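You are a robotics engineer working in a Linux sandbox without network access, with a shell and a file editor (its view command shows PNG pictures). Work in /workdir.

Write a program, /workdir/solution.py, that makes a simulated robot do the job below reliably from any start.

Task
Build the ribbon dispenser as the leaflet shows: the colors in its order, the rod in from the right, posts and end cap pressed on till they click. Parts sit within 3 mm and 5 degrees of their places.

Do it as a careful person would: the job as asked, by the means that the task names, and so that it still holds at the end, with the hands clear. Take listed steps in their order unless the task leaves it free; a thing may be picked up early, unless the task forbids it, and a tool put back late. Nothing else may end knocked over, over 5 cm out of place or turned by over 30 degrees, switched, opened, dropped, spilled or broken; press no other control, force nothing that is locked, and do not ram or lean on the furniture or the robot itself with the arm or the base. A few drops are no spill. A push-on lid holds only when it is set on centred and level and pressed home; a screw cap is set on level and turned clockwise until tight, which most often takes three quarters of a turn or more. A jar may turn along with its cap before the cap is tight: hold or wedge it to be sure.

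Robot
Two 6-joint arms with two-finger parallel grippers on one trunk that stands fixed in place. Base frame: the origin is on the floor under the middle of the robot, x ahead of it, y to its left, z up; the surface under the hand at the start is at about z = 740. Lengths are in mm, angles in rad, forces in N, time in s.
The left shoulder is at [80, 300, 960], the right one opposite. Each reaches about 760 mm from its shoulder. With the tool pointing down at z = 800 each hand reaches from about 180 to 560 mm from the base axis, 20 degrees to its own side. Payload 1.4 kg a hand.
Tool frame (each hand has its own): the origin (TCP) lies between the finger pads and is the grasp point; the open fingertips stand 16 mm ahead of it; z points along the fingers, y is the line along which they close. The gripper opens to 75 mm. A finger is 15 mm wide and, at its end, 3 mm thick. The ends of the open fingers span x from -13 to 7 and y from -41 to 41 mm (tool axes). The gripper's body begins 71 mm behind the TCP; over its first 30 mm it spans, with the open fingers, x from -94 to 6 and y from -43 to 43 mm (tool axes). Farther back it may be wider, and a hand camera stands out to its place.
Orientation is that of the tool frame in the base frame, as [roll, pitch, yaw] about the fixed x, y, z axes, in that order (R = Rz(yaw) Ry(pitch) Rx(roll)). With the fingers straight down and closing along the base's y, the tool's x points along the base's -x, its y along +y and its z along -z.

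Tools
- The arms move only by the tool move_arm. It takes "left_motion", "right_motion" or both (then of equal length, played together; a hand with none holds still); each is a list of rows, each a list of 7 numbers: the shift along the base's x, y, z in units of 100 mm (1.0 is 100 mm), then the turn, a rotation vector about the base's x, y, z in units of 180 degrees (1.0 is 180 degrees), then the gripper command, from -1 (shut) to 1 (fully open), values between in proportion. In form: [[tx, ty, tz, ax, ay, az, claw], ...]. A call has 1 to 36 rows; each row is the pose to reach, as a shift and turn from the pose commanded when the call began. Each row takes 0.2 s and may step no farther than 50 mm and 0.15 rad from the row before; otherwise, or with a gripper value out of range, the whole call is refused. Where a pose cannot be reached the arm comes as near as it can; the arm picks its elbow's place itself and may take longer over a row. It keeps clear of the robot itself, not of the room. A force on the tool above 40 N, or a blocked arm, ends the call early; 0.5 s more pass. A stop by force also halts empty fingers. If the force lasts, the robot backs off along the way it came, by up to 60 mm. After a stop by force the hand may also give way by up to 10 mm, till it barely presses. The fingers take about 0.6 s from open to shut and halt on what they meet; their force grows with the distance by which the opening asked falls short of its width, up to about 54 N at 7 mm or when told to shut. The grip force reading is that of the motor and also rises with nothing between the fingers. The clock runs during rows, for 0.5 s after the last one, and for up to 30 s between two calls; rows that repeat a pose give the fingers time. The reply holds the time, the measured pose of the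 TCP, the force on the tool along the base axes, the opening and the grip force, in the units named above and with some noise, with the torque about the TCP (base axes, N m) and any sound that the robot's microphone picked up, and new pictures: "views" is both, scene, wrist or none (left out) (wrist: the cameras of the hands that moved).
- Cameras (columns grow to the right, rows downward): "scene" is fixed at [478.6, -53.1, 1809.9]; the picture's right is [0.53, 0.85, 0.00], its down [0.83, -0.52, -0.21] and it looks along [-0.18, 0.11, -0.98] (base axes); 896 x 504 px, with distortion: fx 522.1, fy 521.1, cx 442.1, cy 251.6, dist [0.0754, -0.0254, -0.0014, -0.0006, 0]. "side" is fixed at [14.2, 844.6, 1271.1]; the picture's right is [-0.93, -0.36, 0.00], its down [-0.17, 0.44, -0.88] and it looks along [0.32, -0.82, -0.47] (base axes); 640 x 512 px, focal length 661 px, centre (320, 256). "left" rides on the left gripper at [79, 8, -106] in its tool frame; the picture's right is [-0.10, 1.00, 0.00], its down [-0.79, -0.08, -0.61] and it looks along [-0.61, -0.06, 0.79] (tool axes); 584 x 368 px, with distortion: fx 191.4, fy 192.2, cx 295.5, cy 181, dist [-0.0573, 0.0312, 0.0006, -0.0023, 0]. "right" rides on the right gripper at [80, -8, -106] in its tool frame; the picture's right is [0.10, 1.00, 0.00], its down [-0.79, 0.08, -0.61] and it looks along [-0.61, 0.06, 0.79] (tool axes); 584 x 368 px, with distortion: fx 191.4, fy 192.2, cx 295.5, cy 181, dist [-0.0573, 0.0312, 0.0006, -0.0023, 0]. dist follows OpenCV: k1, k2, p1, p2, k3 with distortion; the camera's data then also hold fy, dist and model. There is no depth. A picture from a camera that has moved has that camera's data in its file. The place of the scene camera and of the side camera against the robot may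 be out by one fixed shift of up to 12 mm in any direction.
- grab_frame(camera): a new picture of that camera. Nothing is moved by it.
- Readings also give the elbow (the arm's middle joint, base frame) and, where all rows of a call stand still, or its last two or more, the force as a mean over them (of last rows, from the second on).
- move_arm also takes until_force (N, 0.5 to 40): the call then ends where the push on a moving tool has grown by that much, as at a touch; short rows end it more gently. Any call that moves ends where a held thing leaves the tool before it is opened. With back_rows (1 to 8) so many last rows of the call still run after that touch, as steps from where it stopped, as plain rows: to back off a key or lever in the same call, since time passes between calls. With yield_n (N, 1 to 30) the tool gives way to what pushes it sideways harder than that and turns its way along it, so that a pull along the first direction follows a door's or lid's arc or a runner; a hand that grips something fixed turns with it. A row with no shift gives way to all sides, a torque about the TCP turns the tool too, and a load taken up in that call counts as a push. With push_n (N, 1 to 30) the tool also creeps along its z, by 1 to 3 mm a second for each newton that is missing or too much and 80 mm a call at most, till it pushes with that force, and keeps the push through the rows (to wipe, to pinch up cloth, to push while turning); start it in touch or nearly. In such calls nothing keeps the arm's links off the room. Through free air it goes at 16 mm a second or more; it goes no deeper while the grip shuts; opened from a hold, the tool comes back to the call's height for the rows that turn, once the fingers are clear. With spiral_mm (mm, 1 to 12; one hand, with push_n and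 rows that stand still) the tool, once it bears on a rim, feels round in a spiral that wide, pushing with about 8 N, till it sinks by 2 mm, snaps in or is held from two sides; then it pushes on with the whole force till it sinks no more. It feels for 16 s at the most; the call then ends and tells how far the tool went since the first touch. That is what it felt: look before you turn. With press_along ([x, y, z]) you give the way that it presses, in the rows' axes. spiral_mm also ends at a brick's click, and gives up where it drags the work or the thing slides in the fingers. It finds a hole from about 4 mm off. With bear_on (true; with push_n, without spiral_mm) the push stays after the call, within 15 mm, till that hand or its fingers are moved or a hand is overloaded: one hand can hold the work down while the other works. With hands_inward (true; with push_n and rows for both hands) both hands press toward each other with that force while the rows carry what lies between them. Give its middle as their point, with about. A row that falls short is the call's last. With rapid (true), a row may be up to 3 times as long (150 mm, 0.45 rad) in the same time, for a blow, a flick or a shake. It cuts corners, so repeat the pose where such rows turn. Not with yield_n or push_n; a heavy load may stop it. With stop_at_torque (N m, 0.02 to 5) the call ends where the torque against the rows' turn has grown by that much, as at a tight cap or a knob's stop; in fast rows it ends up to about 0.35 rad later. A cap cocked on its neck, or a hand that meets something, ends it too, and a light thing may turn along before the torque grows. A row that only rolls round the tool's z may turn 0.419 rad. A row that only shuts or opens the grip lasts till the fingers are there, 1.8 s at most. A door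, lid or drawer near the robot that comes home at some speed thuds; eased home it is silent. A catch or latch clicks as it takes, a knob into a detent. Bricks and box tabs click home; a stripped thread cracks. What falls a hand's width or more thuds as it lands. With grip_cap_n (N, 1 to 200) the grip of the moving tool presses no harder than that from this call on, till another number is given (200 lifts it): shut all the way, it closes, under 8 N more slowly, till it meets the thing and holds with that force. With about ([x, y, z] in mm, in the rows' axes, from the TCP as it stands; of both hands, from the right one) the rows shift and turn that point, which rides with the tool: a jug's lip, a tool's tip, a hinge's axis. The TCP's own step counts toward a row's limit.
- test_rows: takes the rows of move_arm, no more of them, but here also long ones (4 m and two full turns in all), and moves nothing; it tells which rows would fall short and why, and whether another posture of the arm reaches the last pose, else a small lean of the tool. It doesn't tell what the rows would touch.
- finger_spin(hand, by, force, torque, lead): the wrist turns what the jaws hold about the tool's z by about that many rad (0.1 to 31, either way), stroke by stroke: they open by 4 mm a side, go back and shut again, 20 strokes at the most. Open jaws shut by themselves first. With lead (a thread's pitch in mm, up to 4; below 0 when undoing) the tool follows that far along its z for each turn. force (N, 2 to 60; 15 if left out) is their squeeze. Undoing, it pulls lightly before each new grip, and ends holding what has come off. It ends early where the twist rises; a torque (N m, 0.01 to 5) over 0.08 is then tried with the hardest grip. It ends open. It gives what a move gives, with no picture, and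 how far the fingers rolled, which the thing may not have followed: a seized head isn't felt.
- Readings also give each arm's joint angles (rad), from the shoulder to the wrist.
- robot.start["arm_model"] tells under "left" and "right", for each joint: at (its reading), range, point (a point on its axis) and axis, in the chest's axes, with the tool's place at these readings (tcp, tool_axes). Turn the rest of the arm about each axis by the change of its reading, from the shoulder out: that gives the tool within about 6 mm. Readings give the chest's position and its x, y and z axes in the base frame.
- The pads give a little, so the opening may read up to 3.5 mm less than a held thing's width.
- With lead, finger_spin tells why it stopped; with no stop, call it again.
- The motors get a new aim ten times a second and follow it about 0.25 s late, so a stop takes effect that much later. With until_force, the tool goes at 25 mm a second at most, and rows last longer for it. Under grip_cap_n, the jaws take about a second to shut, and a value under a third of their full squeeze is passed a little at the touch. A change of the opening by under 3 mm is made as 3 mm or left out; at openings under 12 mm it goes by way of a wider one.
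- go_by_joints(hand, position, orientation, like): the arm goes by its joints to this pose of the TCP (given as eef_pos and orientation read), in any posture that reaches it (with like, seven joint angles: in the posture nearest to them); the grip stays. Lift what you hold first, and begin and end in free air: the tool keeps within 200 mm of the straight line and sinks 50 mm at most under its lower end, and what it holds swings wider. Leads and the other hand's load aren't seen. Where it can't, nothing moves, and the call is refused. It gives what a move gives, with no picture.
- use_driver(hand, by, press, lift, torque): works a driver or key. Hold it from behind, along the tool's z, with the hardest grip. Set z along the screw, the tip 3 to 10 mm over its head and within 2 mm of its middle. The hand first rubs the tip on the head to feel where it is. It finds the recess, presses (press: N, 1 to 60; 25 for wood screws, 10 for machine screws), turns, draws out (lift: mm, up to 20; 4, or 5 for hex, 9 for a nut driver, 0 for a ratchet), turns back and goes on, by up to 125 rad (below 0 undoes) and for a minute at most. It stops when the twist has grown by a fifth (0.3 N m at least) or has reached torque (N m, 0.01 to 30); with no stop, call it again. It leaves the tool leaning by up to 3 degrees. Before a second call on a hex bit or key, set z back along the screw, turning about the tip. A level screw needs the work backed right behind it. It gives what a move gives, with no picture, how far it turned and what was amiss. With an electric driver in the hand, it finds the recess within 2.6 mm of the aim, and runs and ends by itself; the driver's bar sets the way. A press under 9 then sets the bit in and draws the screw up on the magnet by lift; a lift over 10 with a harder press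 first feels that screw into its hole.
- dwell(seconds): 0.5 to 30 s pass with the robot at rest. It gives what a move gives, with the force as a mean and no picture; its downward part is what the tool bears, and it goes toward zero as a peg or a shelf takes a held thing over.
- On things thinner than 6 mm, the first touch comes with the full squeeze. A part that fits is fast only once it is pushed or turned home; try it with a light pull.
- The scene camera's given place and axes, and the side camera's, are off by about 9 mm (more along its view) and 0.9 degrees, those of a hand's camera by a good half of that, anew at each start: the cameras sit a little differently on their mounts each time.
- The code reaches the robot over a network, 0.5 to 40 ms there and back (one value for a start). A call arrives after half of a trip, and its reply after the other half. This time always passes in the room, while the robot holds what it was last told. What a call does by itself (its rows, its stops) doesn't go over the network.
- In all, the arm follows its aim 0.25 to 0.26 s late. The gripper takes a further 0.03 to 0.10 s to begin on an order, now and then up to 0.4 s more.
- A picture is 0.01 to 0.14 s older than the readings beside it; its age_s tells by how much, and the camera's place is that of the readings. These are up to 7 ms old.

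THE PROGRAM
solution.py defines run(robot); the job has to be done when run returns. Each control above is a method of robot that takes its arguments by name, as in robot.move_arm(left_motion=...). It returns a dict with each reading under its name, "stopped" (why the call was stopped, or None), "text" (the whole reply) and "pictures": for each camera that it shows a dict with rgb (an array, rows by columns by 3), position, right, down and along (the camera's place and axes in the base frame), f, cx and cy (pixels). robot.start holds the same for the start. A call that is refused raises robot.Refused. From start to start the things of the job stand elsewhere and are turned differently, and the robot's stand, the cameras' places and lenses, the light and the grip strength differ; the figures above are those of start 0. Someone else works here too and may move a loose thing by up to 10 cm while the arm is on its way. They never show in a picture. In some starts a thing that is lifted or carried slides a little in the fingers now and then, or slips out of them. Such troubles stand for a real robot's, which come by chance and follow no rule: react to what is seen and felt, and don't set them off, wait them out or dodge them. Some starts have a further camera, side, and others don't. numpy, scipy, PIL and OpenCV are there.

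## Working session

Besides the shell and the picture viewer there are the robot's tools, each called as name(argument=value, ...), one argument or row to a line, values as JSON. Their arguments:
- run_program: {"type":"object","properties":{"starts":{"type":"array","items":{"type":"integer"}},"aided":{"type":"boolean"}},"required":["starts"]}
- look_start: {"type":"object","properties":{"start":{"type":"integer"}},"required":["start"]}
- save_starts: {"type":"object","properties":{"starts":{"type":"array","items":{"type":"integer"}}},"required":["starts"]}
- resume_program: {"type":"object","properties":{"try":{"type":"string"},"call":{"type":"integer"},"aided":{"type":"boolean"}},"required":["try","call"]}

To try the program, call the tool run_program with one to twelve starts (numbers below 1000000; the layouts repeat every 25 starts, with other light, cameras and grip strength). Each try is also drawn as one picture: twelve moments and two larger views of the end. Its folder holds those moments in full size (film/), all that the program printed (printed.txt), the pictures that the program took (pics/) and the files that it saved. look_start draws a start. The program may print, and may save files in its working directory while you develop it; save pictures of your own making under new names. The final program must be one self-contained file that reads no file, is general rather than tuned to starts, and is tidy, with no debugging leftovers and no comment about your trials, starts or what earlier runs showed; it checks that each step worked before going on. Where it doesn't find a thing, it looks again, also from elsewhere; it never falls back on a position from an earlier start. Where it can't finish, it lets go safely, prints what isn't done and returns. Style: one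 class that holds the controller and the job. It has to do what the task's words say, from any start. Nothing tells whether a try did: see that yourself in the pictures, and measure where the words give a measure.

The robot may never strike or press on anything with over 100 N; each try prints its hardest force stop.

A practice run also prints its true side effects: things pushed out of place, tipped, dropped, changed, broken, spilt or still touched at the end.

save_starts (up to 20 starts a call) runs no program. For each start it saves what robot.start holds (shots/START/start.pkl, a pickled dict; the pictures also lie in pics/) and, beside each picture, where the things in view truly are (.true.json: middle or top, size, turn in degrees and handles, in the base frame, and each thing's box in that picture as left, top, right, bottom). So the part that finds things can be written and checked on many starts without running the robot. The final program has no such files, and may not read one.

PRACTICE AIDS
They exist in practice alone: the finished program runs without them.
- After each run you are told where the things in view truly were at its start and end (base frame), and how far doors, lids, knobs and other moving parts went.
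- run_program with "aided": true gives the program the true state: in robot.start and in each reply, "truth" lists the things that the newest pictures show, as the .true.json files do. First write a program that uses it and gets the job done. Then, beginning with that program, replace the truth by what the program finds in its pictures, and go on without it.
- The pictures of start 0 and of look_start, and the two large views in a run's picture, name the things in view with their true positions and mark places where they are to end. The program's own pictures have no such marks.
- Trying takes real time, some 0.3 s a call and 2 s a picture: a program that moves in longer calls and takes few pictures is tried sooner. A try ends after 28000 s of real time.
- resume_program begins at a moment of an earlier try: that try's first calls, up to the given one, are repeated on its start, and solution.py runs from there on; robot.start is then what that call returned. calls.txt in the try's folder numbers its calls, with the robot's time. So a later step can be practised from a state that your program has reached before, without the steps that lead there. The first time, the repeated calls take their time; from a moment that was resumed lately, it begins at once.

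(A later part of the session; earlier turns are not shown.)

```bash
cd /workdir && wc -l src/*.py && cat mk.sh && cat src/a_geo.py src/b_arm.py
```

```text
   110 src/a_geo.py
    59 src/b_arm.py
   199 src/b_shapes.py
   215 src/c_view.py
   133 src/c_wfind.py
   133 src/c_wparts.py
   281 src/d_belief.py
   106 src/d_ground.py
   743 src/e_control.py
   261 src/f_job.py
  2240 total
#!/bin/sh
cat src/*.py xlib.py $1 > solution.py && python3 -c "import ast;ast.parse(open('solution.py').read())"
import contextlib
import functools
import itertools

import cv2
import numpy as np
from scipy.spatial import ConvexHull
from scipy.spatial.transform import Rotation

DEG = np.pi / 180
EX, EY, EZ = np.eye(3)
TABLE = 740.0


# ---------------------------------------------------------------- rigid motions

def unit(v):
    v = np.asarray(v, float)
    return v / np.maximum(np.linalg.norm(v, axis=-1, keepdims=True), 1e-12)


def rot(v):
    """The rotation matrix of a rotation vector."""
    return cv2.Rodrigues(np.asarray(v, float))[0]


def rotvec(R):
    return Rotation.from_matrix(R).as_rotvec()


def frame(p=(0, 0, 0), R=None):
    M = np.eye(4)
    M[:3, 3] = p
    if R is not None:
        M[:3, :3] = R
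    return M


def flat(p, yaw):
    return frame(p, rot(EZ * yaw))


def inv(M):
    return frame(-M[:3, :3].T @ M[:3, 3], M[:3, :3].T)


def apply(M, P):
    return np.asarray(P, float) @ M[:3, :3].T + M[:3, 3]


def apply_all(frames, P):
    return P @ frames[:, :3, :3].transpose(0, 2, 1) + frames[:, None, :3, 3]


def nudge(d):
    """The motion of six numbers: a shift and a rotation vector."""
    return frame(d[:3], rot(d[3:]))


def gap(A, B):
    """The six numbers that lead from frame A to frame B, in A's axes."""
    D = inv(A) @ B
    return np.r_[D[:3, 3], rotvec(D[:3, :3])]


def adjoint(M):
    """Takes a small motion in the axes of frame M to the same motion about the origin."""
    A = np.zeros((6, 6))
    A[:3, :3] = A[3:, 3:] = M[:3, :3]
    A[:3, 3:] = np.cross(M[:3, 3], M[:3, :3].T).T
    return A


def shifted(M, d):
    """One frame or an array of them, shifted by d."""
    M = M.copy()
    M[..., :3, 3] += d
    return M


def turn_onto(a, b):
    """The least rotation that takes direction a to direction b."""
    return rot(unit(np.cross(a, b)) * np.arctan2(np.linalg.norm(np.cross(a, b)), np.dot(a, b)))


def grid(*axes):
    """All combinations of the values along some axes, one to a row."""
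    return np.array(list(itertools.product(*axes)), float)


def spaced(first, last, pitch):
    return np.linspace(first, last, int(np.ceil(abs(last - first) / pitch)) + 1)


def yaw_of(M):
    return np.arctan2(M[1, 0], M[0, 0])


def wrap(a):
    return (a + np.pi) % (2 * np.pi) - np.pi


def squared(R):
    u, _, v = np.linalg.svd(R)
    return u @ v


def sigma(shift, turn):
    """Standard deviations of a pose from millimetres and degrees."""
    return np.r_[np.broadcast_to(shift, 3), np.broadcast_to(turn, 3) * DEG].astype(float)


# ---------------------------------------------------------------- the arms

UPPER_ARM, FOREARM, WRIST = 264.0, (245.0, 60.0), 74.0
ELBOW_STRAIGHT = np.arctan2(FOREARM[1], FOREARM[0])
TOOL_FROM_WRIST = np.array([44.0, 0.0, 166.3])
TOOL_AHEAD = np.array([[0, 0, 1.0], [0, 1, 0], [-1, 0, 0]])
TOOL_DOWN = np.diag([-1.0, 1, -1])
JOINT_LOW = np.array([-2.58, -1.535, 0.035, -1.535, -1.535, -2.059])
JOINT_HIGH = np.array([2.58, 2.059, 3.054, 1.535, 1.535, 2.059])
HAND_FIELD = np.array([1.4, 0.88])
JOINT_STIFFNESS = np.array([80.0, 80.0, 80.0, 10.0, 10.0, 10.0])


def chain(side, q):
    """The tool's frame, and each joint's point and axis. q is as `joints` gives it; side is 1 (left) or -1."""
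    R, p = rot(EZ * q[0]), np.array([60.0, 300.0 * side, 960.0])
    points, axes = [p], [EZ]
    links = ((20, 0, 0), (0, 0, UPPER_ARM), (FOREARM[0], 0, FOREARM[1]), (WRIST, 0, 0), (0, 0, 0))
    for link, axis, angle in zip(links, (EY, EY, EY, EZ, EX), (q[1], q[2] - np.pi / 2, q[3], q[4], q[5])):
        p = p + R @ link
        points.append(p)
        axes.append(R @ axis)
        R = R @ rot(axis * angle)
    R = R @ TOOL_AHEAD
    return frame(p + R @ TOOL_FROM_WRIST, R), np.array(points), np.array(axes)


def joints(side, M):
    """Joint angles (elbow up) for one tool frame or an array of them."""
    w = M[..., :3, 3] - M[..., :3, :3] @ TOOL_FROM_WRIST - (60.0, 300.0 * side, 960.0)
    swing = np.arctan2(w[..., 1], w[..., 0])
    c, s = np.cos(swing)[..., None], np.sin(swing)[..., None]
    x, y, z = np.moveaxis(M[..., :3, :3] @ TOOL_AHEAD.T, -2, 0)
    ahead, across = c * x + s * y, c * y - s * x
    pitch = np.arctan2(-z[..., 0], ahead[..., 0])
    bend, roll = np.arcsin(np.clip(across[..., 0], -1, 1)), np.arctan2(-across[..., 2], across[..., 1])
    out, up = np.hypot(w[..., 0], w[..., 1]) - 20 - WRIST * np.cos(pitch), w[..., 2] + WRIST * np.sin(pitch)
    span, fore = np.hypot(out, up), np.hypot(*FOREARM)
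    fold = np.arccos(np.clip((span ** 2 - UPPER_ARM ** 2 - fore ** 2) / (2 * UPPER_ARM * fore), -1, 1))
    shoulder = np.arctan2(out, up) - np.arctan2(fore * np.sin(fold), UPPER_ARM + fore * np.cos(fold))
    elbow = fold + ELBOW_STRAIGHT
    return np.stack([swing, shoulder, elbow, pitch - shoulder - elbow + np.pi / 2, bend, roll], -1)


def gravity_torques(side, q):
    """The torque of the arm's own weight on each joint, in N m."""
    M, p, axes = chain(side, q)
    middles = np.array([(p[1] + p[2]) / 2, (p[2] + p[3]) / 2, p[3], apply(M, (-44, 0, -110))])
    masses = np.array([1.2, 1.0, 0.4, 1.0]) * (np.arange(6)[:, None] <= (1, 2, 2, 5))
    lever = np.einsum("jk,jkc->jc", masses, middles - p[:, None])
    return 0.00981 * (lever[:, 0] * axes[:, 1] - lever[:, 1] * axes[:, 0])


def hand_axes(yaw, lean=0.0, toward=None):
    """Fingers down with the camera looking toward `yaw`, then leaning by `lean` toward the bearing `toward`."""
    toward = yaw if toward is None else toward
    return rot(lean * np.array([np.sin(toward), -np.cos(toward), 0])) @ rot(EZ * yaw) @ TOOL_DOWN
```

```bash
cd /workdir && cat src/b_shapes.py src/c_view.py
```

```text
# ---------------------------------------------------------------- the look of things

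# Per material: log brightness, log red/green and log blue/green against the table, and their spreads.
MATERIALS = {
    "table": (0.00, 0.00, 0.00, 0.15, 0.015),
    "felt": (-0.50, -0.20, -0.05, 0.15, 0.025),
    "wood": (-0.24, 0.19, -0.25, 0.15, 0.035),
    "holder": (-0.62, 0.16, -0.23, 0.30, 0.06),
    "slot": (-1.37, 0.27, -0.34, 0.30, 0.10),
    "white": (0.13, -0.01, 0.03, 0.13, 0.025),
    "card": (0.00, 0.01, -0.03, 0.15, 0.035),
    "pink": (-0.42, 0.49, 0.24, 0.18, 0.05),
    "green": (-0.41, -0.55, -0.24, 0.18, 0.08),
    "yellow": (-0.13, 0.18, -0.88, 0.15, 0.10),
    "purple": (-0.78, 0.27, 0.61, 0.18, 0.06),
    "walnut": (-1.05, 0.21, -0.14, 0.22, 0.06),
    "brass": (-0.47, 0.13, -0.68, 0.35, 0.22),
    "steel": (-0.45, -0.04, 0.04, 0.25, 0.04),
    "bore": (-1.30, 0.05, -0.05, 0.55, 0.20),
    "hand": (-0.95, -0.01, 0.03, 0.25, 0.05),
    "unknown": (0.00, 0.00, 0.00, 99.0, 99.0),
}
MATERIAL = {name: i for i, name in enumerate(MATERIALS)}
TINT = np.array([m[:3] for m in MATERIALS.values()])
TINT_SPREAD = np.array([(m[3], m[4], m[4]) for m in MATERIALS.values()])
TO_TINT = np.array([[0, 1, 0], [1, -1, 0], [0, -1, 1]], float)


class Solid:
    """A convex piece of a thing; `trust` weighs its edges in a fit. A slim piece that mirrors the room has a `core` line and a `girth`."""

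    def __init__(self, points, material, trust=1.0):
        self.core, self.girth = None, 0.0
        points = np.asarray(points, float)
        hull = ConvexHull(points)
        _, first, face = np.unique(np.round(hull.equations, 4) + 0.0, axis=0, return_index=True, return_inverse=True)
        face = face.ravel()
        self.normals, self.offsets = hull.equations[first, :3], -hull.equations[first, 3]
        edges = [(s[(k + 1) % 3], s[(k + 2) % 3], face[i], face[j])
                 for i, s in enumerate(hull.simplices) for k, j in enumerate(hull.neighbors[i])
                 if i < j and face[i] != face[j]]
        a, b, self.face_a, self.face_b = np.array(edges).T
        self.ends = np.stack([points[a], points[b]], 1)
        self.sharp = np.sum(self.normals[self.face_a] * self.normals[self.face_b], 1) < 0.8
        self.points = points[hull.vertices]
        self.middle = (points.min(0) + points.max(0)) / 2
        self.radius = np.linalg.norm(points - self.middle, axis=1).max()
        self.material, self.trust = MATERIAL[material], trust


def box(x, y, z, material, trust=1.0):
    return Solid(list(itertools.product(x, y, z)), material, trust)


def about(middle, size):
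    return middle - size / 2, middle + size / 2


def lathe(profile, material, at=(0, 0, 0), axis=2, trust=1.0, sides=24):
    """A turned piece from (place along the axis, radius) pairs."""
    a = (np.arange(sides) + 0.5) * 2 * np.pi / sides
    grow = 2 / (1 + np.cos(np.pi / sides))
    rings = np.concatenate([np.c_[grow * r * np.cos(a), grow * r * np.sin(a), np.full(sides, z)] for z, r in profile])
    return Solid(np.roll(rings, axis + 1, 1) + at, material, trust)


def prism(x, outline, material, trust=1.0):
    return Solid([(u, y, z) for u in x for y, z in outline], material, trust)


# The base: x runs to the dispenser's right, y to its back, z up from the table.
BASE_HALF, BASE_TOP = (108.0, 68.0), 26.0
SLOT_X, SLOT_Y, SLOT_FLOOR = 42.0 * np.arange(-2, 3), 20.0, 14.0
BAY_X = (SLOT_X[1:] + SLOT_X[:-1]) / 2
PEG_X, PEG_Y, PEG_TOP = (-84.0, 84.0), -48.0, 36.0
REST_Z = 54.0
# Parts have their middle as origin. The axis of a divider, spool, rod or cap is its x, that of a post its z.
DIVIDER_HALF, DIVIDER_HOLE = (3.0, 35.0, 31.0), 10.5
SPOOL_R, SPOOL_HALF = 28.0, 15.0
ROD_HALF, ROD_R, HEAD_R, HEAD_FROM = 105.0, 3.0, 11.0, 89.0
CAP_HALF, CAP_R = 11.0, 11.0
POST_HALF, POST_R, POST_SHOULDER = 15.0, 8.0, 4.0
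BAR_HALF = (98.0, 9.0, 4.5)
BOARD_HALF, BOARD_TOP, BENCH_HALF = (130.0, 110.0), 8.0, 700.0
RACK_X, RACK_Y = 46.0 * np.arange(-2, 3), -55.0
NEST_X, NEST_Y, NEST_Z = 64.0 * np.arange(-1.5, 2), 61.3, 36.0
ROD_REST, BAR_REST, CAP_REST = (0.0, 71.3, 24.0), (0.0, 5.3, 20.5), (75.0, -70.4, 19.0)
STUD_X, STUD_Y = (-80.0, -10.0), -70.0
# The leaflet: its printed areas (left, right, bottom, top, darkness), and each bay's spool in its two largest drawings.
SHEET_HALF, SHEET_HEIGHT, SHEET_LEAN = 210.0, 297.0, 60 * DEG
SHEET_PRINT = ((-200, 66, 276, 294, 0.4), (-198, -135, 172, 205, 0.6), (-112, -52, 168, 212, 0.25), (-35, 30, 170, 212, 0.35),
               (48, 108, 172, 210, 0.25), (142, 198, 162, 222, 0.35), (-197, -133, 35, 75, 0.25), (-114, -50, 35, 75, 0.35),
               (-32, 68, 42, 98, 0.75), (87, 195, 29, 99, 0.8))
SHEET_SPOOLS = (((108, 74), (-6.5, 90.5)), ((130, 74), (11.5, 85.5)), ((151, 74), (28.5, 80.5)), ((172.5, 74), (45.5, 76)))
RIBBONS = ("green", "pink", "purple", "yellow")
# A finger from its tip back: the tool's z, the span in x, and its faces' distances from the pad's plane.
FINGER = ((15.5, -1.5, 4.3, 0, 2.6), (10, -6.5, 5.5, 0, 3.4), (-5, -20, 5.6, 0, 6.1), (-18, -31, 6.2, 0.6, 8.6),
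          (-32, -44, 6.2, 1.2, 15), (-45, -60, 6.2, 1.3, 20.4), (-56, -100, 6.2, 1.3, 26), (-70, -100, 6.2, 1.3, 28))
HAND_BALLS = np.array([(x, side * y, z, r) for side in (-1, 1) for x, y, z, r in (
    (-5, 20, 0, 24), (-22, 28, -38, 30), (-72, 24, -76, 38), (-16, 24, -80, 38), (-44, 0, -130, 36), (-44, 0, -168, 44),
    (35, 4, -120, 18), (87, 8, -117, 22))], float)


def base_shape():
    solids = [box(about(0, 2 * BASE_HALF[0]), about(0, 2 * BASE_HALF[1]), (0, BASE_TOP), "wood")]
    solids += [box(about(x, 6.8), about(SLOT_Y, 71.0), (BASE_TOP - 1, BASE_TOP + 0.05), "slot") for x in SLOT_X]
    wedge = ((11, BASE_TOP), (23, BASE_TOP), (23, BASE_TOP + 8.5))
    solids += [prism(about(x, 35.0), [(SLOT_Y + s * y, z) for y, z in wedge], "wood", 0.0) for x in BAY_X for s in (-1, 1)]
    solids += [lathe([(BASE_TOP, 2.8), (PEG_TOP - 1, 2.8), (PEG_TOP, 1.8)], "brass", (x, PEG_Y, 0), sides=12) for x in PEG_X]
    return solids


def divider_shape():
    t, w, h = DIVIDER_HALF
    corner = [(s * (w - 12 + 12 * np.cos(a)), h - 12 + 12 * np.sin(a)) for s in (-1, 1) for a in np.linspace(0, np.pi / 2, 5)]
    return [prism((-t, t), corner + [(-w, -h), (w, -h)], "white"),
            lathe([(-t - 0.05, 4.8), (t + 0.05, 4.8)], "bore", (0, 0, DIVIDER_HOLE), 0, 0.5, 12)]


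def spool_shape(colour):
    w = SPOOL_HALF
    return [lathe([(-w + 1.6, SPOOL_R - 1.4), (w - 1.6, SPOOL_R - 1.4)], colour, axis=0, sides=36),
            lathe([(-w, SPOOL_R), (-w + 1.6, SPOOL_R)], "card", axis=0, sides=36),
            lathe([(w - 1.6, SPOOL_R), (w, SPOOL_R)], "card", axis=0, sides=36),
            lathe([(-w - 0.05, 7.2), (w + 0.05, 7.2)], "bore", axis=0)]


def rod_shape():
    shaft = lathe([(-ROD_HALF, 0.9), (-ROD_HALF + 6, ROD_R), (HEAD_FROM, ROD_R)], "steel", axis=0)
    shaft.core, shaft.girth = np.array([[(-ROD_HALF + 4, 0, 0), (HEAD_FROM - 3, 0, 0)]]), ROD_R
    return [shaft, lathe([(HEAD_FROM, HEAD_R), (ROD_HALF, HEAD_R)], "steel", axis=0)]


def cap_shape():
    return [lathe([(-CAP_HALF, 8.1), (-CAP_HALF + 3.8, CAP_R), (CAP_HALF, CAP_R)], "walnut", axis=0),
            lathe([(0, 4.3), (CAP_HALF + 0.05, 4.3)], "bore", axis=0, trust=0.3)]


def post_shape():
    return [lathe([(-POST_HALF, POST_R), (POST_SHOULDER, POST_R)], "brass"),
            lathe([(POST_SHOULDER, 3.0), (POST_HALF - 4, 3.0), (POST_HALF, 1.2)], "brass", sides=12),
            lathe([(-POST_HALF - 0.05, 4.3), (0, 4.3)], "bore", trust=0.3, sides=12)]


def bar_shape():
    x, y, z = BAR_HALF
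    return [box((-x, x), (-y, y), (-z, z), "walnut")] + [
        lathe([(-z - 0.05, 3.5), (z + 0.05, 3.5)], "bore", (u, 0, 0), trust=0.5, sides=12) for u in PEG_X]


def plate():
    return box(about(0, 2 * BOARD_HALF[0]), about(0, 2 * BOARD_HALF[1]), (0, BOARD_TOP), "felt")


def spool_board_shape():
    solids = [plate()]
    solids += [box(about(x + s * 6.6, 6.0), about(RACK_Y, 70.0), (BOARD_TOP, 20), "holder", 0.5) for x in RACK_X for s in (-1, 1)]
    solids += [box(about(x, 36.0), about(NEST_Y + s * 18.0, 9.0), (BOARD_TOP, 17), "holder", 0.0) for x in NEST_X for s in (-1, 1)]
    return solids


def rod_board_shape():
    solids = [plate()]
    solids += [box(about(x, 10.0), about(BAR_REST[1], 40.0), (BOARD_TOP, 16), "holder", 0.5) for x in (-60, 60)]
    for x in (-70, 50):
        solids.append(box(about(x, 10.0), about(ROD_REST[1], 40.0), (BOARD_TOP, 20), "holder", 0.5))
        solids += [box(about(x, 10.0), about(ROD_REST[1] + s * 7.8, 8.8), (20, 25), "holder", 0.5) for s in (-1, 1)]
    solids += [box(about(CAP_REST[0], 30.0), about(STUD_Y + s * 12.0, 6.0), (BOARD_TOP, 12), "holder", 0.5) for s in (-1, 1)]
    solids += [lathe([(BOARD_TOP, 2.3), (16, 2.3)], "holder", (x, STUD_Y, 0), trust=0.5, sides=12) for x in STUD_X]
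    return solids


def on_sheet(u, v):
    """The point of the leaning leaflet that lies u to the right of its middle and v up from its foot."""
    return np.stack(np.broadcast_arrays(u, v * np.cos(SHEET_LEAN), v * np.sin(SHEET_LEAN)), -1)


def leaflet_shape():
    marks = np.linspace(-3, SHEET_HEIGHT + 10, 13)
    return [Solid([on_sheet(u, v) + (0, y, 0) for u, v, y in grid((-SHEET_HALF - 5, SHEET_HALF + 5), band, (0, 5))], "unknown", 0.0)
            for band in zip(marks, marks[1:])]


def trunk_shape():
    return [box((-100, 166), (-440, 440), (780, 860), "unknown", 0.0)] + [
        lathe([(860, 55.0), (1020, 55.0)], "unknown", (60, y, 0), trust=0.0, sides=12) for y in (-300, 300)]


def finger_shape(side):
    """A finger in the tool's axes, its pad at y = 0 and its back toward `side`."""
    return [Solid([(x, side * y, level[0]) for level in pair for x in level[1:3] for y in level[3:]], "hand", float(pair[1][0] > -50))
            for pair in zip(FINGER, FINGER[1:])]


def palm_shape():
    return [box((-94, 6), (-48, 48), (-101, -60), "hand", 0.0),
            lathe([(-200, 32.0), (-101, 32.0)], "hand", (-44, 0, 0), trust=0.0, sides=12)]


# ---------------------------------------------------------------- pictures

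class Picture:
    """One picture with its lens, its camera and the hands that may show in it. `pose` is the camera's frame as the robot gave it."""

    def __init__(self, data, camera=None, hands=()):
        self.rgb, self.camera, self.hands = np.asarray(data["rgb"], np.float32), camera, list(hands)
        self.focal = np.array([data["f"], data.get("fy", data["f"])], float)
        self.centre = np.array([data["cx"], data["cy"]], float) - 0.5
        self.lens = np.array(data.get("dist", np.zeros(5)), float)
        self.size, self.tint = np.array(self.rgb.shape[1::-1]), None
        self.pose = frame(data["position"], squared(np.array([data["right"], data["down"], data["along"]]).T))
        corners = self.rays(np.array([(0, 0), (1, 0), (0, 1), (1, 1)]) * self.size)
        self.field = (corners[:, :2] / corners[:, 2:]).max(0), (corners[:, :2] / corners[:, 2:]).min(0)

    def freeze(self):
        """Keep the camera and the hands where they are now, so that the picture stays of use when the arms move on."""
        self.camera, *self.hands = (Body(body.name, body.solids, body.pose) for body in [self.camera] + self.hands)
        return self

    def bend(self, xy):
        k1, k2, p1, p2, k3 = self.lens
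        x, y = xy[..., 0], xy[..., 1]
        r = x * x + y * y
        g = 1 + r * (k1 + r * (k2 + r * k3))
        return np.stack([x * g + 2 * p1 * x * y + p2 * (r + 2 * x * x), y * g + p1 * (r + 2 * y * y) + 2 * p2 * x * y], -1)

    def pixels(self, Q):
        """Pixels of points in the camera's frame; those out of its field are held near its rim."""
        xy = Q[..., :2] / np.maximum(Q[..., 2:], 1e-3)
        return self.bend(np.clip(xy, 1.25 * self.field[1], 1.25 * self.field[0])) * self.focal + self.centre

    def rays(self, uv):
        """Unit rays through pixels, in the camera's frame."""
        aim = (np.asarray(uv, float) - self.centre) / self.focal
        xy = aim.copy()
        for _ in range(12):
            xy += 0.7 * (aim - self.bend(xy))
        return unit(np.concatenate([xy, np.ones_like(xy[..., :1])], -1))

    def project(self, points):
        """Pixels of points in the room."""
        return self.pixels(apply(inv(self.camera.pose), points))

    def trace(self, uv, bodies):
        """What shows at some pixels: their rays in the room's axes, and all that `cast` tells."""
        rays = self.rays(uv) @ self.camera.pose[:3, :3].T
        return rays, *cast(bodies, self.camera.place, rays)

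    def extent(self, part):
        """A measure of how large a part shows."""
        points = apply(part.pose, part.points)
        return np.sum(self.inside(self.project(points)) / np.linalg.norm(points - self.camera.place, axis=1))

    def inside(self, uv, margin=2):
        return np.all((uv >= margin) & (uv <= self.size - 1 - margin), -1)

    def read(self, uv, image=None):
        """Colours at an array (n, m, 2) of pixels."""
        return cv2.remap(self.rgb if image is None else image, uv.astype(np.float32), None, cv2.INTER_LINEAR,
                         borderMode=cv2.BORDER_REPLICATE)


class Body:
    """A thing, a hand or a camera. `local` is its frame in that of its parent; `glare` is by how much reflections shift its edges."""

    def __init__(self, name, solids=(), local=None, parent=None):
        self.name, self.solids, self.parent = name, list(solids), parent
        self.local = np.eye(4) if local is None else local
        self.state, self.lost = None, False
        self.glare = 0.25 * max((solid.girth for solid in self.solids), default=0)

    @property
    def pose(self):
        return self.local if self.parent is None else self.parent.pose @ self.local

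    @property
    def place(self):
        return self.pose[:3, 3]

    def line(self):
        """The body and those that it rides on."""
        return [self] + ([] if self.parent is None else self.parent.line())

    def twists(self):
        """How each of the body's own unknowns moves it, as columns of twists about the origin."""
        return adjoint(self.pose)

    def correct(self, d):
        self.local = self.local @ nudge(d)


def cast(bodies, eye, rays):
    """What rays from one point meet first: distance, index of the body, material and the face's upward part."""
    with np.errstate(divide="ignore"):
        depth = np.where(rays[:, 2] < 0, (TABLE - eye[2]) / rays[:, 2], np.inf)
    owner = np.full(len(rays), -1)
    material = np.where(np.isfinite(depth), MATERIAL["table"], MATERIAL["unknown"])
    upward = np.ones(len(rays))
    for index, body in enumerate(bodies):
        M = body.pose
        start, local = M[:3, :3].T @ (eye - M[:3, 3]), rays @ M[:3, :3]
        for solid in body.solids:
            to = solid.middle - start
            spare = to @ to - solid.radius ** 2
            near = np.flatnonzero(local @ to > np.sqrt(spare)) if spare > 0 else np.arange(len(rays))
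            room = solid.offsets - solid.normals @ start
            front = np.flatnonzero(room < 0)
            if not len(near) or not len(front):
                continue
            slope = local[near] @ solid.normals.T
            enter = room[front] / np.minimum(slope[:, front], -1e-9)
            face, t = enter.argmax(1), enter.max(1)
            hit = (t < depth[near]) & np.all(slope * t[:, None] <= room + 1e-4, 1)
            where = near[hit]
            depth[where], owner[where], material[where] = t[hit], index, solid.material
            upward[where] = solid.normals[front[face[hit]]] @ M[2, :3]
    return depth, owner, material, upward


def expected_tint(material, upward):
    """Mean and spread of the colour of faces; those that look sideways get less light."""
    tint, spread = TINT[material].copy(), TINT_SPREAD[material].copy()
    aside = np.clip(1 - upward, 0, 1.2)
    tint[:, 0] -= 0.5 * aside ** 1.3
    spread = np.hypot(spread, aside[:, None] * (0.2, 0.03, 0.04))
    return tint, spread


class Edges:
    """Points on the edges of bodies as a camera should see them, with the change of colour across each.

    Where the colours on the two sides are much alike, the edge is `vague`: any step in brightness will do.
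    """

    def __init__(self, picture, bodies, scene, spacing=3.0):
        self.picture = picture
        to_eye = inv(picture.camera.pose)
        found = [self.outline(k, solid, to_eye @ body.pose, spacing) for k, body in enumerate(bodies) for solid in body.solids if solid.trust > 0]
        self.body, self.trust, self.girth, self.point, self.pixel, self.normal, far = (np.concatenate(part) for part in zip(*found))
        across = np.concatenate([self.pixel + s * self.normal for s in (0, -1.3, 1.3)])
        depth, owner, material, upward = (a.reshape(3, -1) for a in picture.trace(across, scene)[1:])
        (tint_a, spread_a), (tint_b, spread_b) = (expected_tint(material[s], upward[s]) for s in (1, 2))
        step, variance = tint_b - tint_a, spread_a ** 2 + spread_b ** 2 + 0.015 ** 2
        contrast = np.sqrt(np.sum(step ** 2 / variance, 1))
        own, streak = np.array([scene.index(b) for b in bodies])[self.body], self.girth > 0
        self.girth *= picture.focal[0] / far
        self.vague, self.outward = (contrast < 2.5) | streak, ((owner[1] == own).astype(float) - (owner[2] == own)) * ~streak
        self.filter = np.where(self.vague[:, None], (2.0, 3.3, 1.4), (step / variance) @ TO_TINT / np.maximum(contrast, 1)[:, None] ** 2)
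        self.trust *= np.where(streak, 1, np.clip(contrast / 4, 0.3, 1))
        clear = np.all((owner[1:] == own) | (depth[1:] > far - 3 - 0.03 * far), 0) & np.any(owner[1:] == own, 0) & (depth[0] > far - 0.6)
        marked = np.all(material[1:] != MATERIAL["unknown"], 0) & ((contrast > 1.3) | (material[1] != material[2]))
        self.keep(np.where(streak, owner[0] == own, clear & marked))

    def outline(self, k, solid, M, spacing):
        """Evenly spaced points on the outline and the creases of one solid, or on its core; its frame in the camera is M."""
        front = solid.normals @ inv(M)[:3, 3] > solid.offsets
        a, b = front[solid.face_a], front[solid.face_b]
        ends = solid.core if solid.girth else solid.ends[(a != b) | (a & b & solid.sharp)]
        cuts = np.ceil(np.linalg.norm(ends[:, 1] - ends[:, 0], axis=1) / 8).astype(int)
        edge = np.repeat(np.arange(len(ends)), cuts)
        step = (ends[edge, 1] - ends[edge, 0]) / cuts[edge, None]
        begin = ends[edge, 0] + step * (np.arange(len(edge)) - (np.cumsum(cuts) - cuts)[edge])[:, None]
        near, far = (self.picture.pixels(apply(M, P)) for P in (begin, begin + step))
        length = np.linalg.norm(far - near, axis=1) * (self.picture.inside(near) | self.picture.inside(far))
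        total = np.cumsum(length)
        marks = np.arange(spacing / 2, total[-1] if len(total) else 0, spacing)
        at = np.searchsorted(total, marks)
        point = begin[at] + step[at] * (1 - (total[at] - marks) / length[at])[:, None]
        seen = apply(M, point)
        pixel = self.picture.pixels(seen)
        along = unit(self.picture.pixels(apply(M, point + 0.02 * step[at])) - pixel)
        good = self.picture.inside(pixel, 4) & (seen[:, 2] > 15)
        n = good.sum()
        return (np.full(n, k), np.full(n, float(solid.trust)), np.full(n, solid.girth), point[good], pixel[good],
                along[good] @ np.array([[0, 1.0], [-1, 0]]), np.linalg.norm(seen[good], axis=1))

    def keep(self, which):
        for name, value in list(vars(self).items()):
            if isinstance(value, np.ndarray):
                setattr(self, name, value[which])

    def search(self, reach, count=4):
        """The best steps of the right colour, or streaks, within `reach` pixels of each point: their offsets and worth."""
        end = np.ceil(reach + self.girth.max()) + 2
        s = np.arange(-end, end + 0.1, 0.5)
        line = self.pixel[:, None] + s[None, :, None] * self.normal[:, None]
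        along = self.normal[:, None, ::-1] * (1, -1)
        colour = sum(self.picture.read(line + t * along) for t in (-1, 0, 1)) / 3 + 6
        s, mean = s[3:-3], (colour[:, 6:] + colour[:, :-6]) / 2
        wide = np.einsum("nsc,nc->ns", np.log(colour[:, 6:] / colour[:, :-6]), self.filter)
        slopes = np.array([np.einsum("nsc,nc->ns", (colour[:, 4 + i:len(s) + 4 + i] - colour[:, 2 + i:len(s) + 2 + i]) / mean, self.filter)
                           for i in (-1, 0, 1)])
        sign = np.where(self.vague[:, None], np.sign(slopes[1]), 1)
        response, strength = slopes * sign, np.minimum(wide * sign, 2.5 * slopes[1] * sign)
        if (streak := self.girth > 0).any():
            window = np.maximum(1 - ((s[:, None] - s) / (self.girth[streak, None, None] + 1.5)) ** 2, 0)
            rise, fall = (np.einsum("nij,nj->ni", window, np.maximum(k * slopes[1, streak] - 0.1, 0)) for k in (1, -1))
            strength[streak] = 0.5 * rise * fall / (rise + fall + 1e-6)
            response[:, streak] = [np.roll(strength[streak], k, 1) for k in (1, 0, -1)]
        before, here, after = response
        peak = (here > before) & (here >= after) & self.picture.inside(line[:, 3:-3], 1)
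        strength = np.where(peak, np.clip(strength, 0, 1), 0)
        fine = 0.25 * (before - after) / np.minimum(before - 2 * here + after, -1e-9)
        order = np.argsort(-strength * np.exp(-0.5 * (s / (2 * reach)) ** 2), 1)[:, :count]
        self.offset = np.take_along_axis(s + np.clip(fine, -0.25, 0.25), order, 1)
        self.worth = np.clip((np.take_along_axis(strength, order, 1) - 0.1 - 0.1 * self.vague[:, None]) / 0.45, 0, 1)

    def match(self, moved, width):
        """For points moved along their normals: the offset of the step that suits each best, and how well (0 to 1)."""
        suit = self.worth * np.exp(-0.5 * ((self.offset - moved[:, None]) / width) ** 2)
        best = suit.argmax(1)[:, None]
        return np.take_along_axis(self.offset, best, 1)[:, 0], np.take_along_axis(suit, best, 1)[:, 0]
```

```bash
cd /workdir && cat src/c_wfind.py src/c_wparts.py
```

```text
# ---------------------------------------------------------------- finding things by their colour

def tints(picture, scene):
    """A picture's log colours against those of the table in it."""
    if picture.tint is not None:
        return picture.tint
    logs = np.log(cv2.GaussianBlur(picture.rgb, (0, 0), 0.7) + 6) @ TO_TINT.T.astype(np.float32)
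    uv = grid(*(np.arange(4, n - 4, 9) for n in picture.size)).astype(int)
    rays, depth, owner, _, _ = picture.trace(uv, scene)
    x, y, _ = (picture.camera.place + rays * np.minimum(depth, 1e4)[:, None]).T
    bare = (owner < 0) & (x > 250) & (x < 800) & (np.abs(y) < 560)
    sample = logs[uv[:, 1], uv[:, 0]][bare if bare.sum() > 20 else slice(None)][:1500]
    kin = np.exp(-0.5 * np.sum(((sample[:, None] - sample) / (0.25, 0.035, 0.035)) ** 2, 2))
    kin = kin[np.argmax(kin.sum(1) * np.exp(sample[:, 0]))]
    picture.tint = logs - kin @ sample / kin.sum()
    return picture.tint


def unlikeness(tint, material, upward=0.7):
    """The squared distance of colours from that of a material, in spreads that allow for shade and cast."""
    mean, spread = expected_tint(np.atleast_1d(material), np.atleast_1d(upward))
    return np.sum(((tint - mean) / np.hypot(spread, (0.3, 0.035, 0.04))) ** 2, -1)


def colour_gain(picture, part, others):
    """How much better a part accounts for the colours within its outline than what lies behind it, in squares of 3 pixels."""
    uv = picture.project(apply(part.pose, part.points))
    pitch = max(np.sqrt(np.prod(np.ptp(uv, axis=0)) / 1200), 1.0)
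    uv = grid(*(np.arange(low, high + 1, pitch) for low, high in zip(uv.min(0), uv.max(0))))
    uv = uv[picture.inside(uv)]
    if not len(uv):
        return 0.0
    tint = picture.read(uv[None], tints(picture, others))[0]
    _, far, _, *behind = picture.trace(uv, others)
    _, near, owner, *own = picture.trace(uv, [part])
    gain = np.minimum(unlikeness(tint, *behind), 10) - np.minimum(unlikeness(tint, *own), 10)
    return gain[(owner == 0) & (near < far)].sum() / 10 * (pitch / 3) ** 2


def coloured(picture, material, scene):
    """The pixels of a material's colour that the scene does not account for."""
    tint = tints(picture, scene)
    misfit = unlikeness(tint, material)
    v, u = np.nonzero(misfit < 7)
    *_, behind, upward = picture.trace(np.c_[u, v], scene)
    mask = np.zeros(misfit.shape, np.uint8)
    mask[v, u] = (misfit[v, u] < unlikeness(tint[v, u], behind, upward) - 2) & (behind != MATERIAL["hand"])
    return cv2.morphologyEx(mask, cv2.MORPH_OPEN, np.ones((2, 2)))


def outlined(picture, scene):
    """The pixels on edges where the scene has a plain face."""
    light = cv2.GaussianBlur(tints(picture, scene)[..., 0], (0, 0), 0.7)
    slope = np.stack(np.gradient(light)[::-1], -1)
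    v, u = np.nonzero(np.linalg.norm([slope, slope - cv2.GaussianBlur(slope, (0, 0), 4)], axis=-1).min(0) > 0.018)
    sides = [np.array(picture.trace(np.c_[u, v] + s * unit(slope[v, u]), scene)[2:]) for s in (-4, 0, 4)]
    mask = np.zeros(light.shape, np.uint8)
    mask[v, u] = np.all(np.ptp(sides, axis=0) < 0.1, 0) & (sides[1][1] < MATERIAL["hand"]) & (sides[1][2] > 0.9)
    return cv2.morphologyEx(mask, cv2.MORPH_OPEN, np.ones((2, 2)))


def patches(picture, material, scene):
    """Patches in which a thing of some material may lie: each one's rays and the height under it."""
    masks = [(coloured(picture, material, scene), 3)]
    if material in (MATERIAL["white"], MATERIAL["steel"]):
        masks.append((outlined(picture, scene), 7))
    for mask, bridge in masks:
        v, u = np.nonzero(mask)
        rays, depth, *_ = picture.trace(np.c_[u, v], scene)
        x, y, z = (picture.camera.place + rays * np.minimum(depth, 1e4)[:, None]).T
        mask[v, u] = (x > 150) & (x < 950) & (np.abs(y) < 780)
        count, labels = cv2.connectedComponents(cv2.dilate(mask, np.ones((bridge, bridge))))
        label = (labels * mask)[v, u]
        for k in 1 + np.flatnonzero(np.bincount(label, minlength=count)[1:] > 9):
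            yield rays[label == k], np.percentile(z[label == k], 30)


def guesses(picture, part, scene):
    """Frames in which a part would fill the patches of its colour, the likeliest first."""
    outline = np.concatenate([s.points for s in part.solids if s.material == part.solids[0].material])
    start, found = picture.camera.place, []
    for rays, floor in patches(picture, part.solids[0].material, scene):
        for stance in part.stances:
            level = floor + np.mean(apply(stance, outline)[:, 2])
            spots = (start + rays * (level - start[2]) / rays[:, 2:])[:, :2]
            middle, _, angle = cv2.minAreaRect(spots.astype(np.float32))
            for yaw in angle * DEG + part.bearings(stance):
                M = flat((*middle, floor), yaw)
                sight = apply(M @ stance, outline) - start
                shape = (start + sight * (level - start[2]) / sight[:, 2:])[:, :2] @ M[:2, :2]
                size = np.ptp(shape, axis=0)
                low, high = np.percentile(spots @ M[:2, :2], (0.3, 99.7), 0) - (shape.min(0), shape.max(0))
                if np.all((high - low > -0.65 * size) & (high - low < 1.2 * size + 10)):
                    ways = [(a, b) if abs(b - a) > 10 + 0.05 * s else ((a + b) / 2,) for a, b, s in zip(low, high, size)]
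                    found += [(np.sum(np.abs(high - low) / (size + 10)), M @ frame((*d, 0)) @ stance) for d in grid(*ways)]
    return [M for _, M in sorted(found, key=lambda guess: guess[0])]


def ribbon_order(picture, scene, places):
    """The ribbon colour at each of four sets of points, or None where the picture leaves a doubt."""
    uv = picture.project(places)
    tint = picture.read(uv, tints(picture, scene))[..., 1:]
    hues = TINT[[MATERIAL[colour] for colour in RIBBONS], 1:]
    strength = np.minimum(np.linalg.norm(tint, axis=-1) / 0.3, 1) * picture.inside(uv)
    votes = np.mean(strength[..., None] * np.exp(8 * (unit(tint) @ unit(hues).T - 1)), 1)
    ranked = sorted((votes[range(4), order].sum(), order) for order in itertools.permutations(range(4)))
    return [RIBBONS[k] for k in ranked[-1][1]] if ranked[-1][0] - ranked[-2][0] > 0.25 else None


def find_leaflet(picture):
    """The frame in which the leaflet's print matches a picture best, and how well (0 to 1)."""
    best, score = np.array([650.0, 30.0, -np.pi / 2]), 0.0
    scale = picture.focal[0] / np.linalg.norm(picture.camera.place - (*best[:2], TABLE))
    light = np.log(picture.rgb.min(2) + 20)
    dark = np.minimum(cv2.morphologyEx(light, cv2.MORPH_BLACKHAT, np.ones((int(75 * scale) | 1,) * 2)), 0.8)
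    dark = np.maximum(dark - cv2.morphologyEx(dark, cv2.MORPH_OPEN, np.ones((int(25 * scale) | 1,) * 2)) / 2, 0)
    for pitch, steps in ((16.0, (15, 22, 6)), (10.0, (3, 3, 3)), (6.0, (3, 3, 3))):
        u, v = grid(spaced(-200, 200, pitch * 1.3), spaced(15, 290, pitch * 1.3)).T
        ink = sum(shade * np.clip(0.5 + np.minimum(u - a, b - u) / pitch, 0, 1) * np.clip(0.5 + np.minimum(v - c, d - v) / pitch, 0, 1)
                  for a, b, c, d, shade in SHEET_PRINT)
        step = np.array([pitch, pitch, pitch / 160]) * (pitch / 16)
        trials = best + grid(*(np.arange(-n, n + 1) for n in steps)) * step
        turned = np.exp(1j * trials[:, 2:]) * (on_sheet(u, v)[:, :2] @ (1, 1j)) + trials[:, :2] @ [[1], [1j]]
        points = np.stack(np.broadcast_arrays(turned.real, turned.imag, TABLE + on_sheet(u, v)[:, 2]), -1)
        uv = picture.project(points)
        seen, shade = picture.inside(uv), picture.read(uv, cv2.GaussianBlur(dark, (0, 0), 0.4 * pitch * scale))
        count = seen.sum(1, keepdims=True) + 1
        a, b = (seen * (w - np.sum(w * seen, 1, keepdims=True) / count) for w in (ink, shade))
        match = np.sum(a * b, 1) / np.sqrt((np.sum(a * a, 1) + 0.5) * (np.sum(b * b, 1) + 0.5)) * seen.mean(1) ** 0.2
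        best, score = trials[match.argmax()], match.max()
    return flat((*best[:2], TABLE), best[2]), score


# ---------------------------------------------------------------- the parts

def turned(axis, degrees):
    return frame(R=rot(axis * degrees * DEG))


def grips(point, across, width, depths, angles=range(0, 360, 10), demerit=0.0, way=-EZ):
    """Ways to hold a part between pads that close along `across`: the tool's frame, the width held and a demerit.

    `point` lies that deep between the fingers, which come along `way` and turn about `across` by the angles.
    """
    down = frame(point, np.c_[np.cross(across, way), across, way])
    return [(down @ turned(EY, angle) @ frame((0, 0, -depth)), width, demerit + 0.25 * k)
            for k, depth in enumerate(depths) for angle in angles]


class Part(Body):
    """A loose thing: how it can lie, which turns leave it looking the same, and how it can be held.

    Let go at up to `rock` degrees from a stance, it falls into that stance. One that is `stray` has fallen and may lie anyhow.
    """

    def __init__(self, name, solids, stances=(np.eye(4),), axis=None, flips=(), holds=(), rock=0):
        super().__init__(name, solids)
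        self.axis, self.lost, self.sure, self.stray = axis, True, False, False
        self.doubted, self.refuted = np.zeros(3), []
        self.level = len(stances) == 1 and axis is None
        points = np.concatenate([np.linspace(*edge, 2 + int(np.linalg.norm(edge[1] - edge[0]) / 8)) for s in solids for edge in s.ends])
        self.points = points[np.unique(np.round(points / 3), axis=0, return_index=True)[1]]
        self.stances = [self.grounded(M) for M in stances]
        self.flips = [np.eye(4)] + [turned(flip, 180) for flip in flips]
        spins = [np.eye(4)] if axis is None else [turned(axis, angle) for angle in range(0, 360, 10)]
        self.turns = np.array([flip @ spin for flip in self.flips for spin in spins])
        self.grips, self.widths, self.demerits = (np.array([hold[k] for hold in holds]) for k in range(3))
        if holds:
            apart = np.arccos(np.clip(self.grips[:, :3, 2] @ self.grips[:, :3, 2].T, -1, 1)) / DEG
            alike = (self.demerits[:, None] == self.demerits) & (apart < rock + 1)
            self.askew = np.where(alike, 0.6 * (apart / 10) ** 2, np.inf)

    def grounded(self, M):
        """A frame, shifted up or down until the part's lowest point is at height zero."""
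        return shifted(M, -EZ * min(apply(M, solid.points)[:, 2].min() for solid in self.solids))

    def bearings(self, stance):
        """The turns about the vertical that make a difference to a stance."""
        up = stance[2, :3]
        if self.axis is not None and abs(up @ self.axis) > 0.99:
            return np.zeros(1)
        return np.arange(0, 180 if any(up @ flip[:3, :3] @ up > 0.99 for flip in self.flips[1:]) else 360, 30) * DEG

    def nearest(self, goal, M):
        """Of the frames in which the part looks as in `goal`, the one that is nearest to M."""
        options = [goal @ flip for flip in self.flips]
        if self.axis is not None:
            options = [frame(G[:3, 3], turn_onto(M[:3, :3] @ self.axis, G[:3, :3] @ self.axis) @ M[:3, :3]) for G in options]
        return max(options, key=lambda G: np.sum(G[:3, :3] * M[:3, :3]))

    def play(self, shift, turn, pivot=None):
        """The motions of so many mm and degrees in the frame `pivot`, or in the room's axes; a round part has no roll."""
        motions = adjoint(inv(self.pose) @ (frame(self.place) if pivot is None else pivot)) * sigma(shift, turn)
        if self.axis is not None:
            motions[3:] -= np.outer(self.axis, self.axis @ motions[3:])
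        return motions


UPRIGHT, SLANTS = np.eye(4), range(-60, 61, 10)


def base():
    """The base is held with a fingertip in each of two slots."""
    return Part("base", base_shape(), holds=[hold for x in BAY_X for across in (EX, -EX) for hold in
                                             grips((x, SLOT_Y, BASE_TOP - 3), across, 35, [12], range(-30, 41, 10))])


def divider():
    holds = grips((0, 0, 11), EX, 6, [10], SLANTS) + grips((0, 0, 6), EY, 70, [11, 13.5, 14.8], demerit=2)
    for side in (-1, 1):
        holds += grips((0, 0, 0), side * EZ, 62, [11, 13.5, 14.8], SLANTS, 2.1, EX)
        for offset in (-19, 19):
            holds += grips((0, offset, 0), side * EZ, 62, [13.5, 14.8], range(-45, 46, 15), 2.7, EX)
        holds += grips((0, 0, -18), EY, 70, [13.5, 14.8], range(-45, 46, 15), 2.8, side * EX)
    for way in (EY, -EY, EZ, -EZ):
        holds += grips(way * (10 - np.array(DIVIDER_HALF)), EX, 6, [10], SLANTS, 3, way)
    return Part("divider", divider_shape(), [UPRIGHT, turned(EY, 90)], None, [EZ], holds)


def spool(colour):
    return Part(colour + " spool", spool_shape(colour), [UPRIGHT, turned(EY, 90)], EX, [EZ],
                grips((0, 0, 21), EX, 30, [10.5], SLANTS) + grips((0, 0, 0), EY, 56, [7, 11], demerit=2)
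                + grips((0, 0, 26), EX, 30, [14], range(-30, 31, 10), 12), 10)


def rod():
    return Part("rod", rod_shape(), [turned(EY, -2.4)], EX, (), [hold for across in (EY, -EY) for hold in grips(
        (99, 0, 0), across, 22, [9, 11, 12.5], SLANTS) + grips((25, 0, 0), across, 6, [10, 12], SLANTS, 1)])


def cap():
    return Part("end cap", cap_shape(), [UPRIGHT, turned(EY, 90), turned(EY, -90)], EX, (),
                grips((0, 0, 0), EY, 22, [8, 10, 11.5, 13]) + grips((0, 0, 0), EX, 22, [10], [0], 2) + grips((0, 0, 0), -EX, 22, [10], [0], 2), 20)


def post():
    holds = grips((0, 0, -5), EY, 16, [8, 10, 12])
    for side in (-1, 1):
        holds += grips((0, 0, -11), EY, 16, [11.5], range(-40, 41, 10), 1.2, side * EX) + grips((0, 0, 1), EY, 16, [11.5], range(-40, 41, 10), 1.3, side * EX)
        holds += grips((0, 0, 0), side * EZ, 30, [9, 11], [0], 2, EX)
    return Part("post", post_shape(), [UPRIGHT, turned(EY, 90)], EZ, (), holds, 20)


def bar():
    holds = grips((0, 0, 0), EY, 18, [8, 11, 13], SLANTS) + grips((30, 0, 0), EY, 18, [11, 13], SLANTS, 1.5)
    return Part("bar", bar_shape(), [UPRIGHT, turned(EX, 90)], None, [EX, EY, EZ], holds + grips((0, 0, 0), EZ, 9, [11], SLANTS, 2.1, EY))


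class Seat:
    """Where a part belongs, in the base's axes, and by how many mm and degrees it can `rattle` there.

    It goes in along `way`, `lift` mm higher than it rests, and enters a hole at each of the `gates`, so many mm from home.
    It is let go `drop` mm from home, or pressed on if it `clicks`.
    """

    def __init__(self, name, parts, place, rattle, way, gates, lift=0.0, drop=0.0, clicks=False, arms=("left", "right")):
        self.name, self.parts, self.local, self.rattle, self.way, self.gates = name, parts, frame(place), rattle, way, gates
        self.lift, self.drop, self.clicks, self.arms = lift, drop, clicks, arms
        self.search, self.halt, self.probe = (0.6, 4, 7) if way[2] else (1.3, 7, 7 if clicks else 11)
        self.part, self.clicked, self.presses = None, False, 0

    def before(self, left, aside=0):
        """The part's frame on its way in, `left` mm from home."""
        return shifted(self.local, aside + self.lift * EZ - left * self.way)
```

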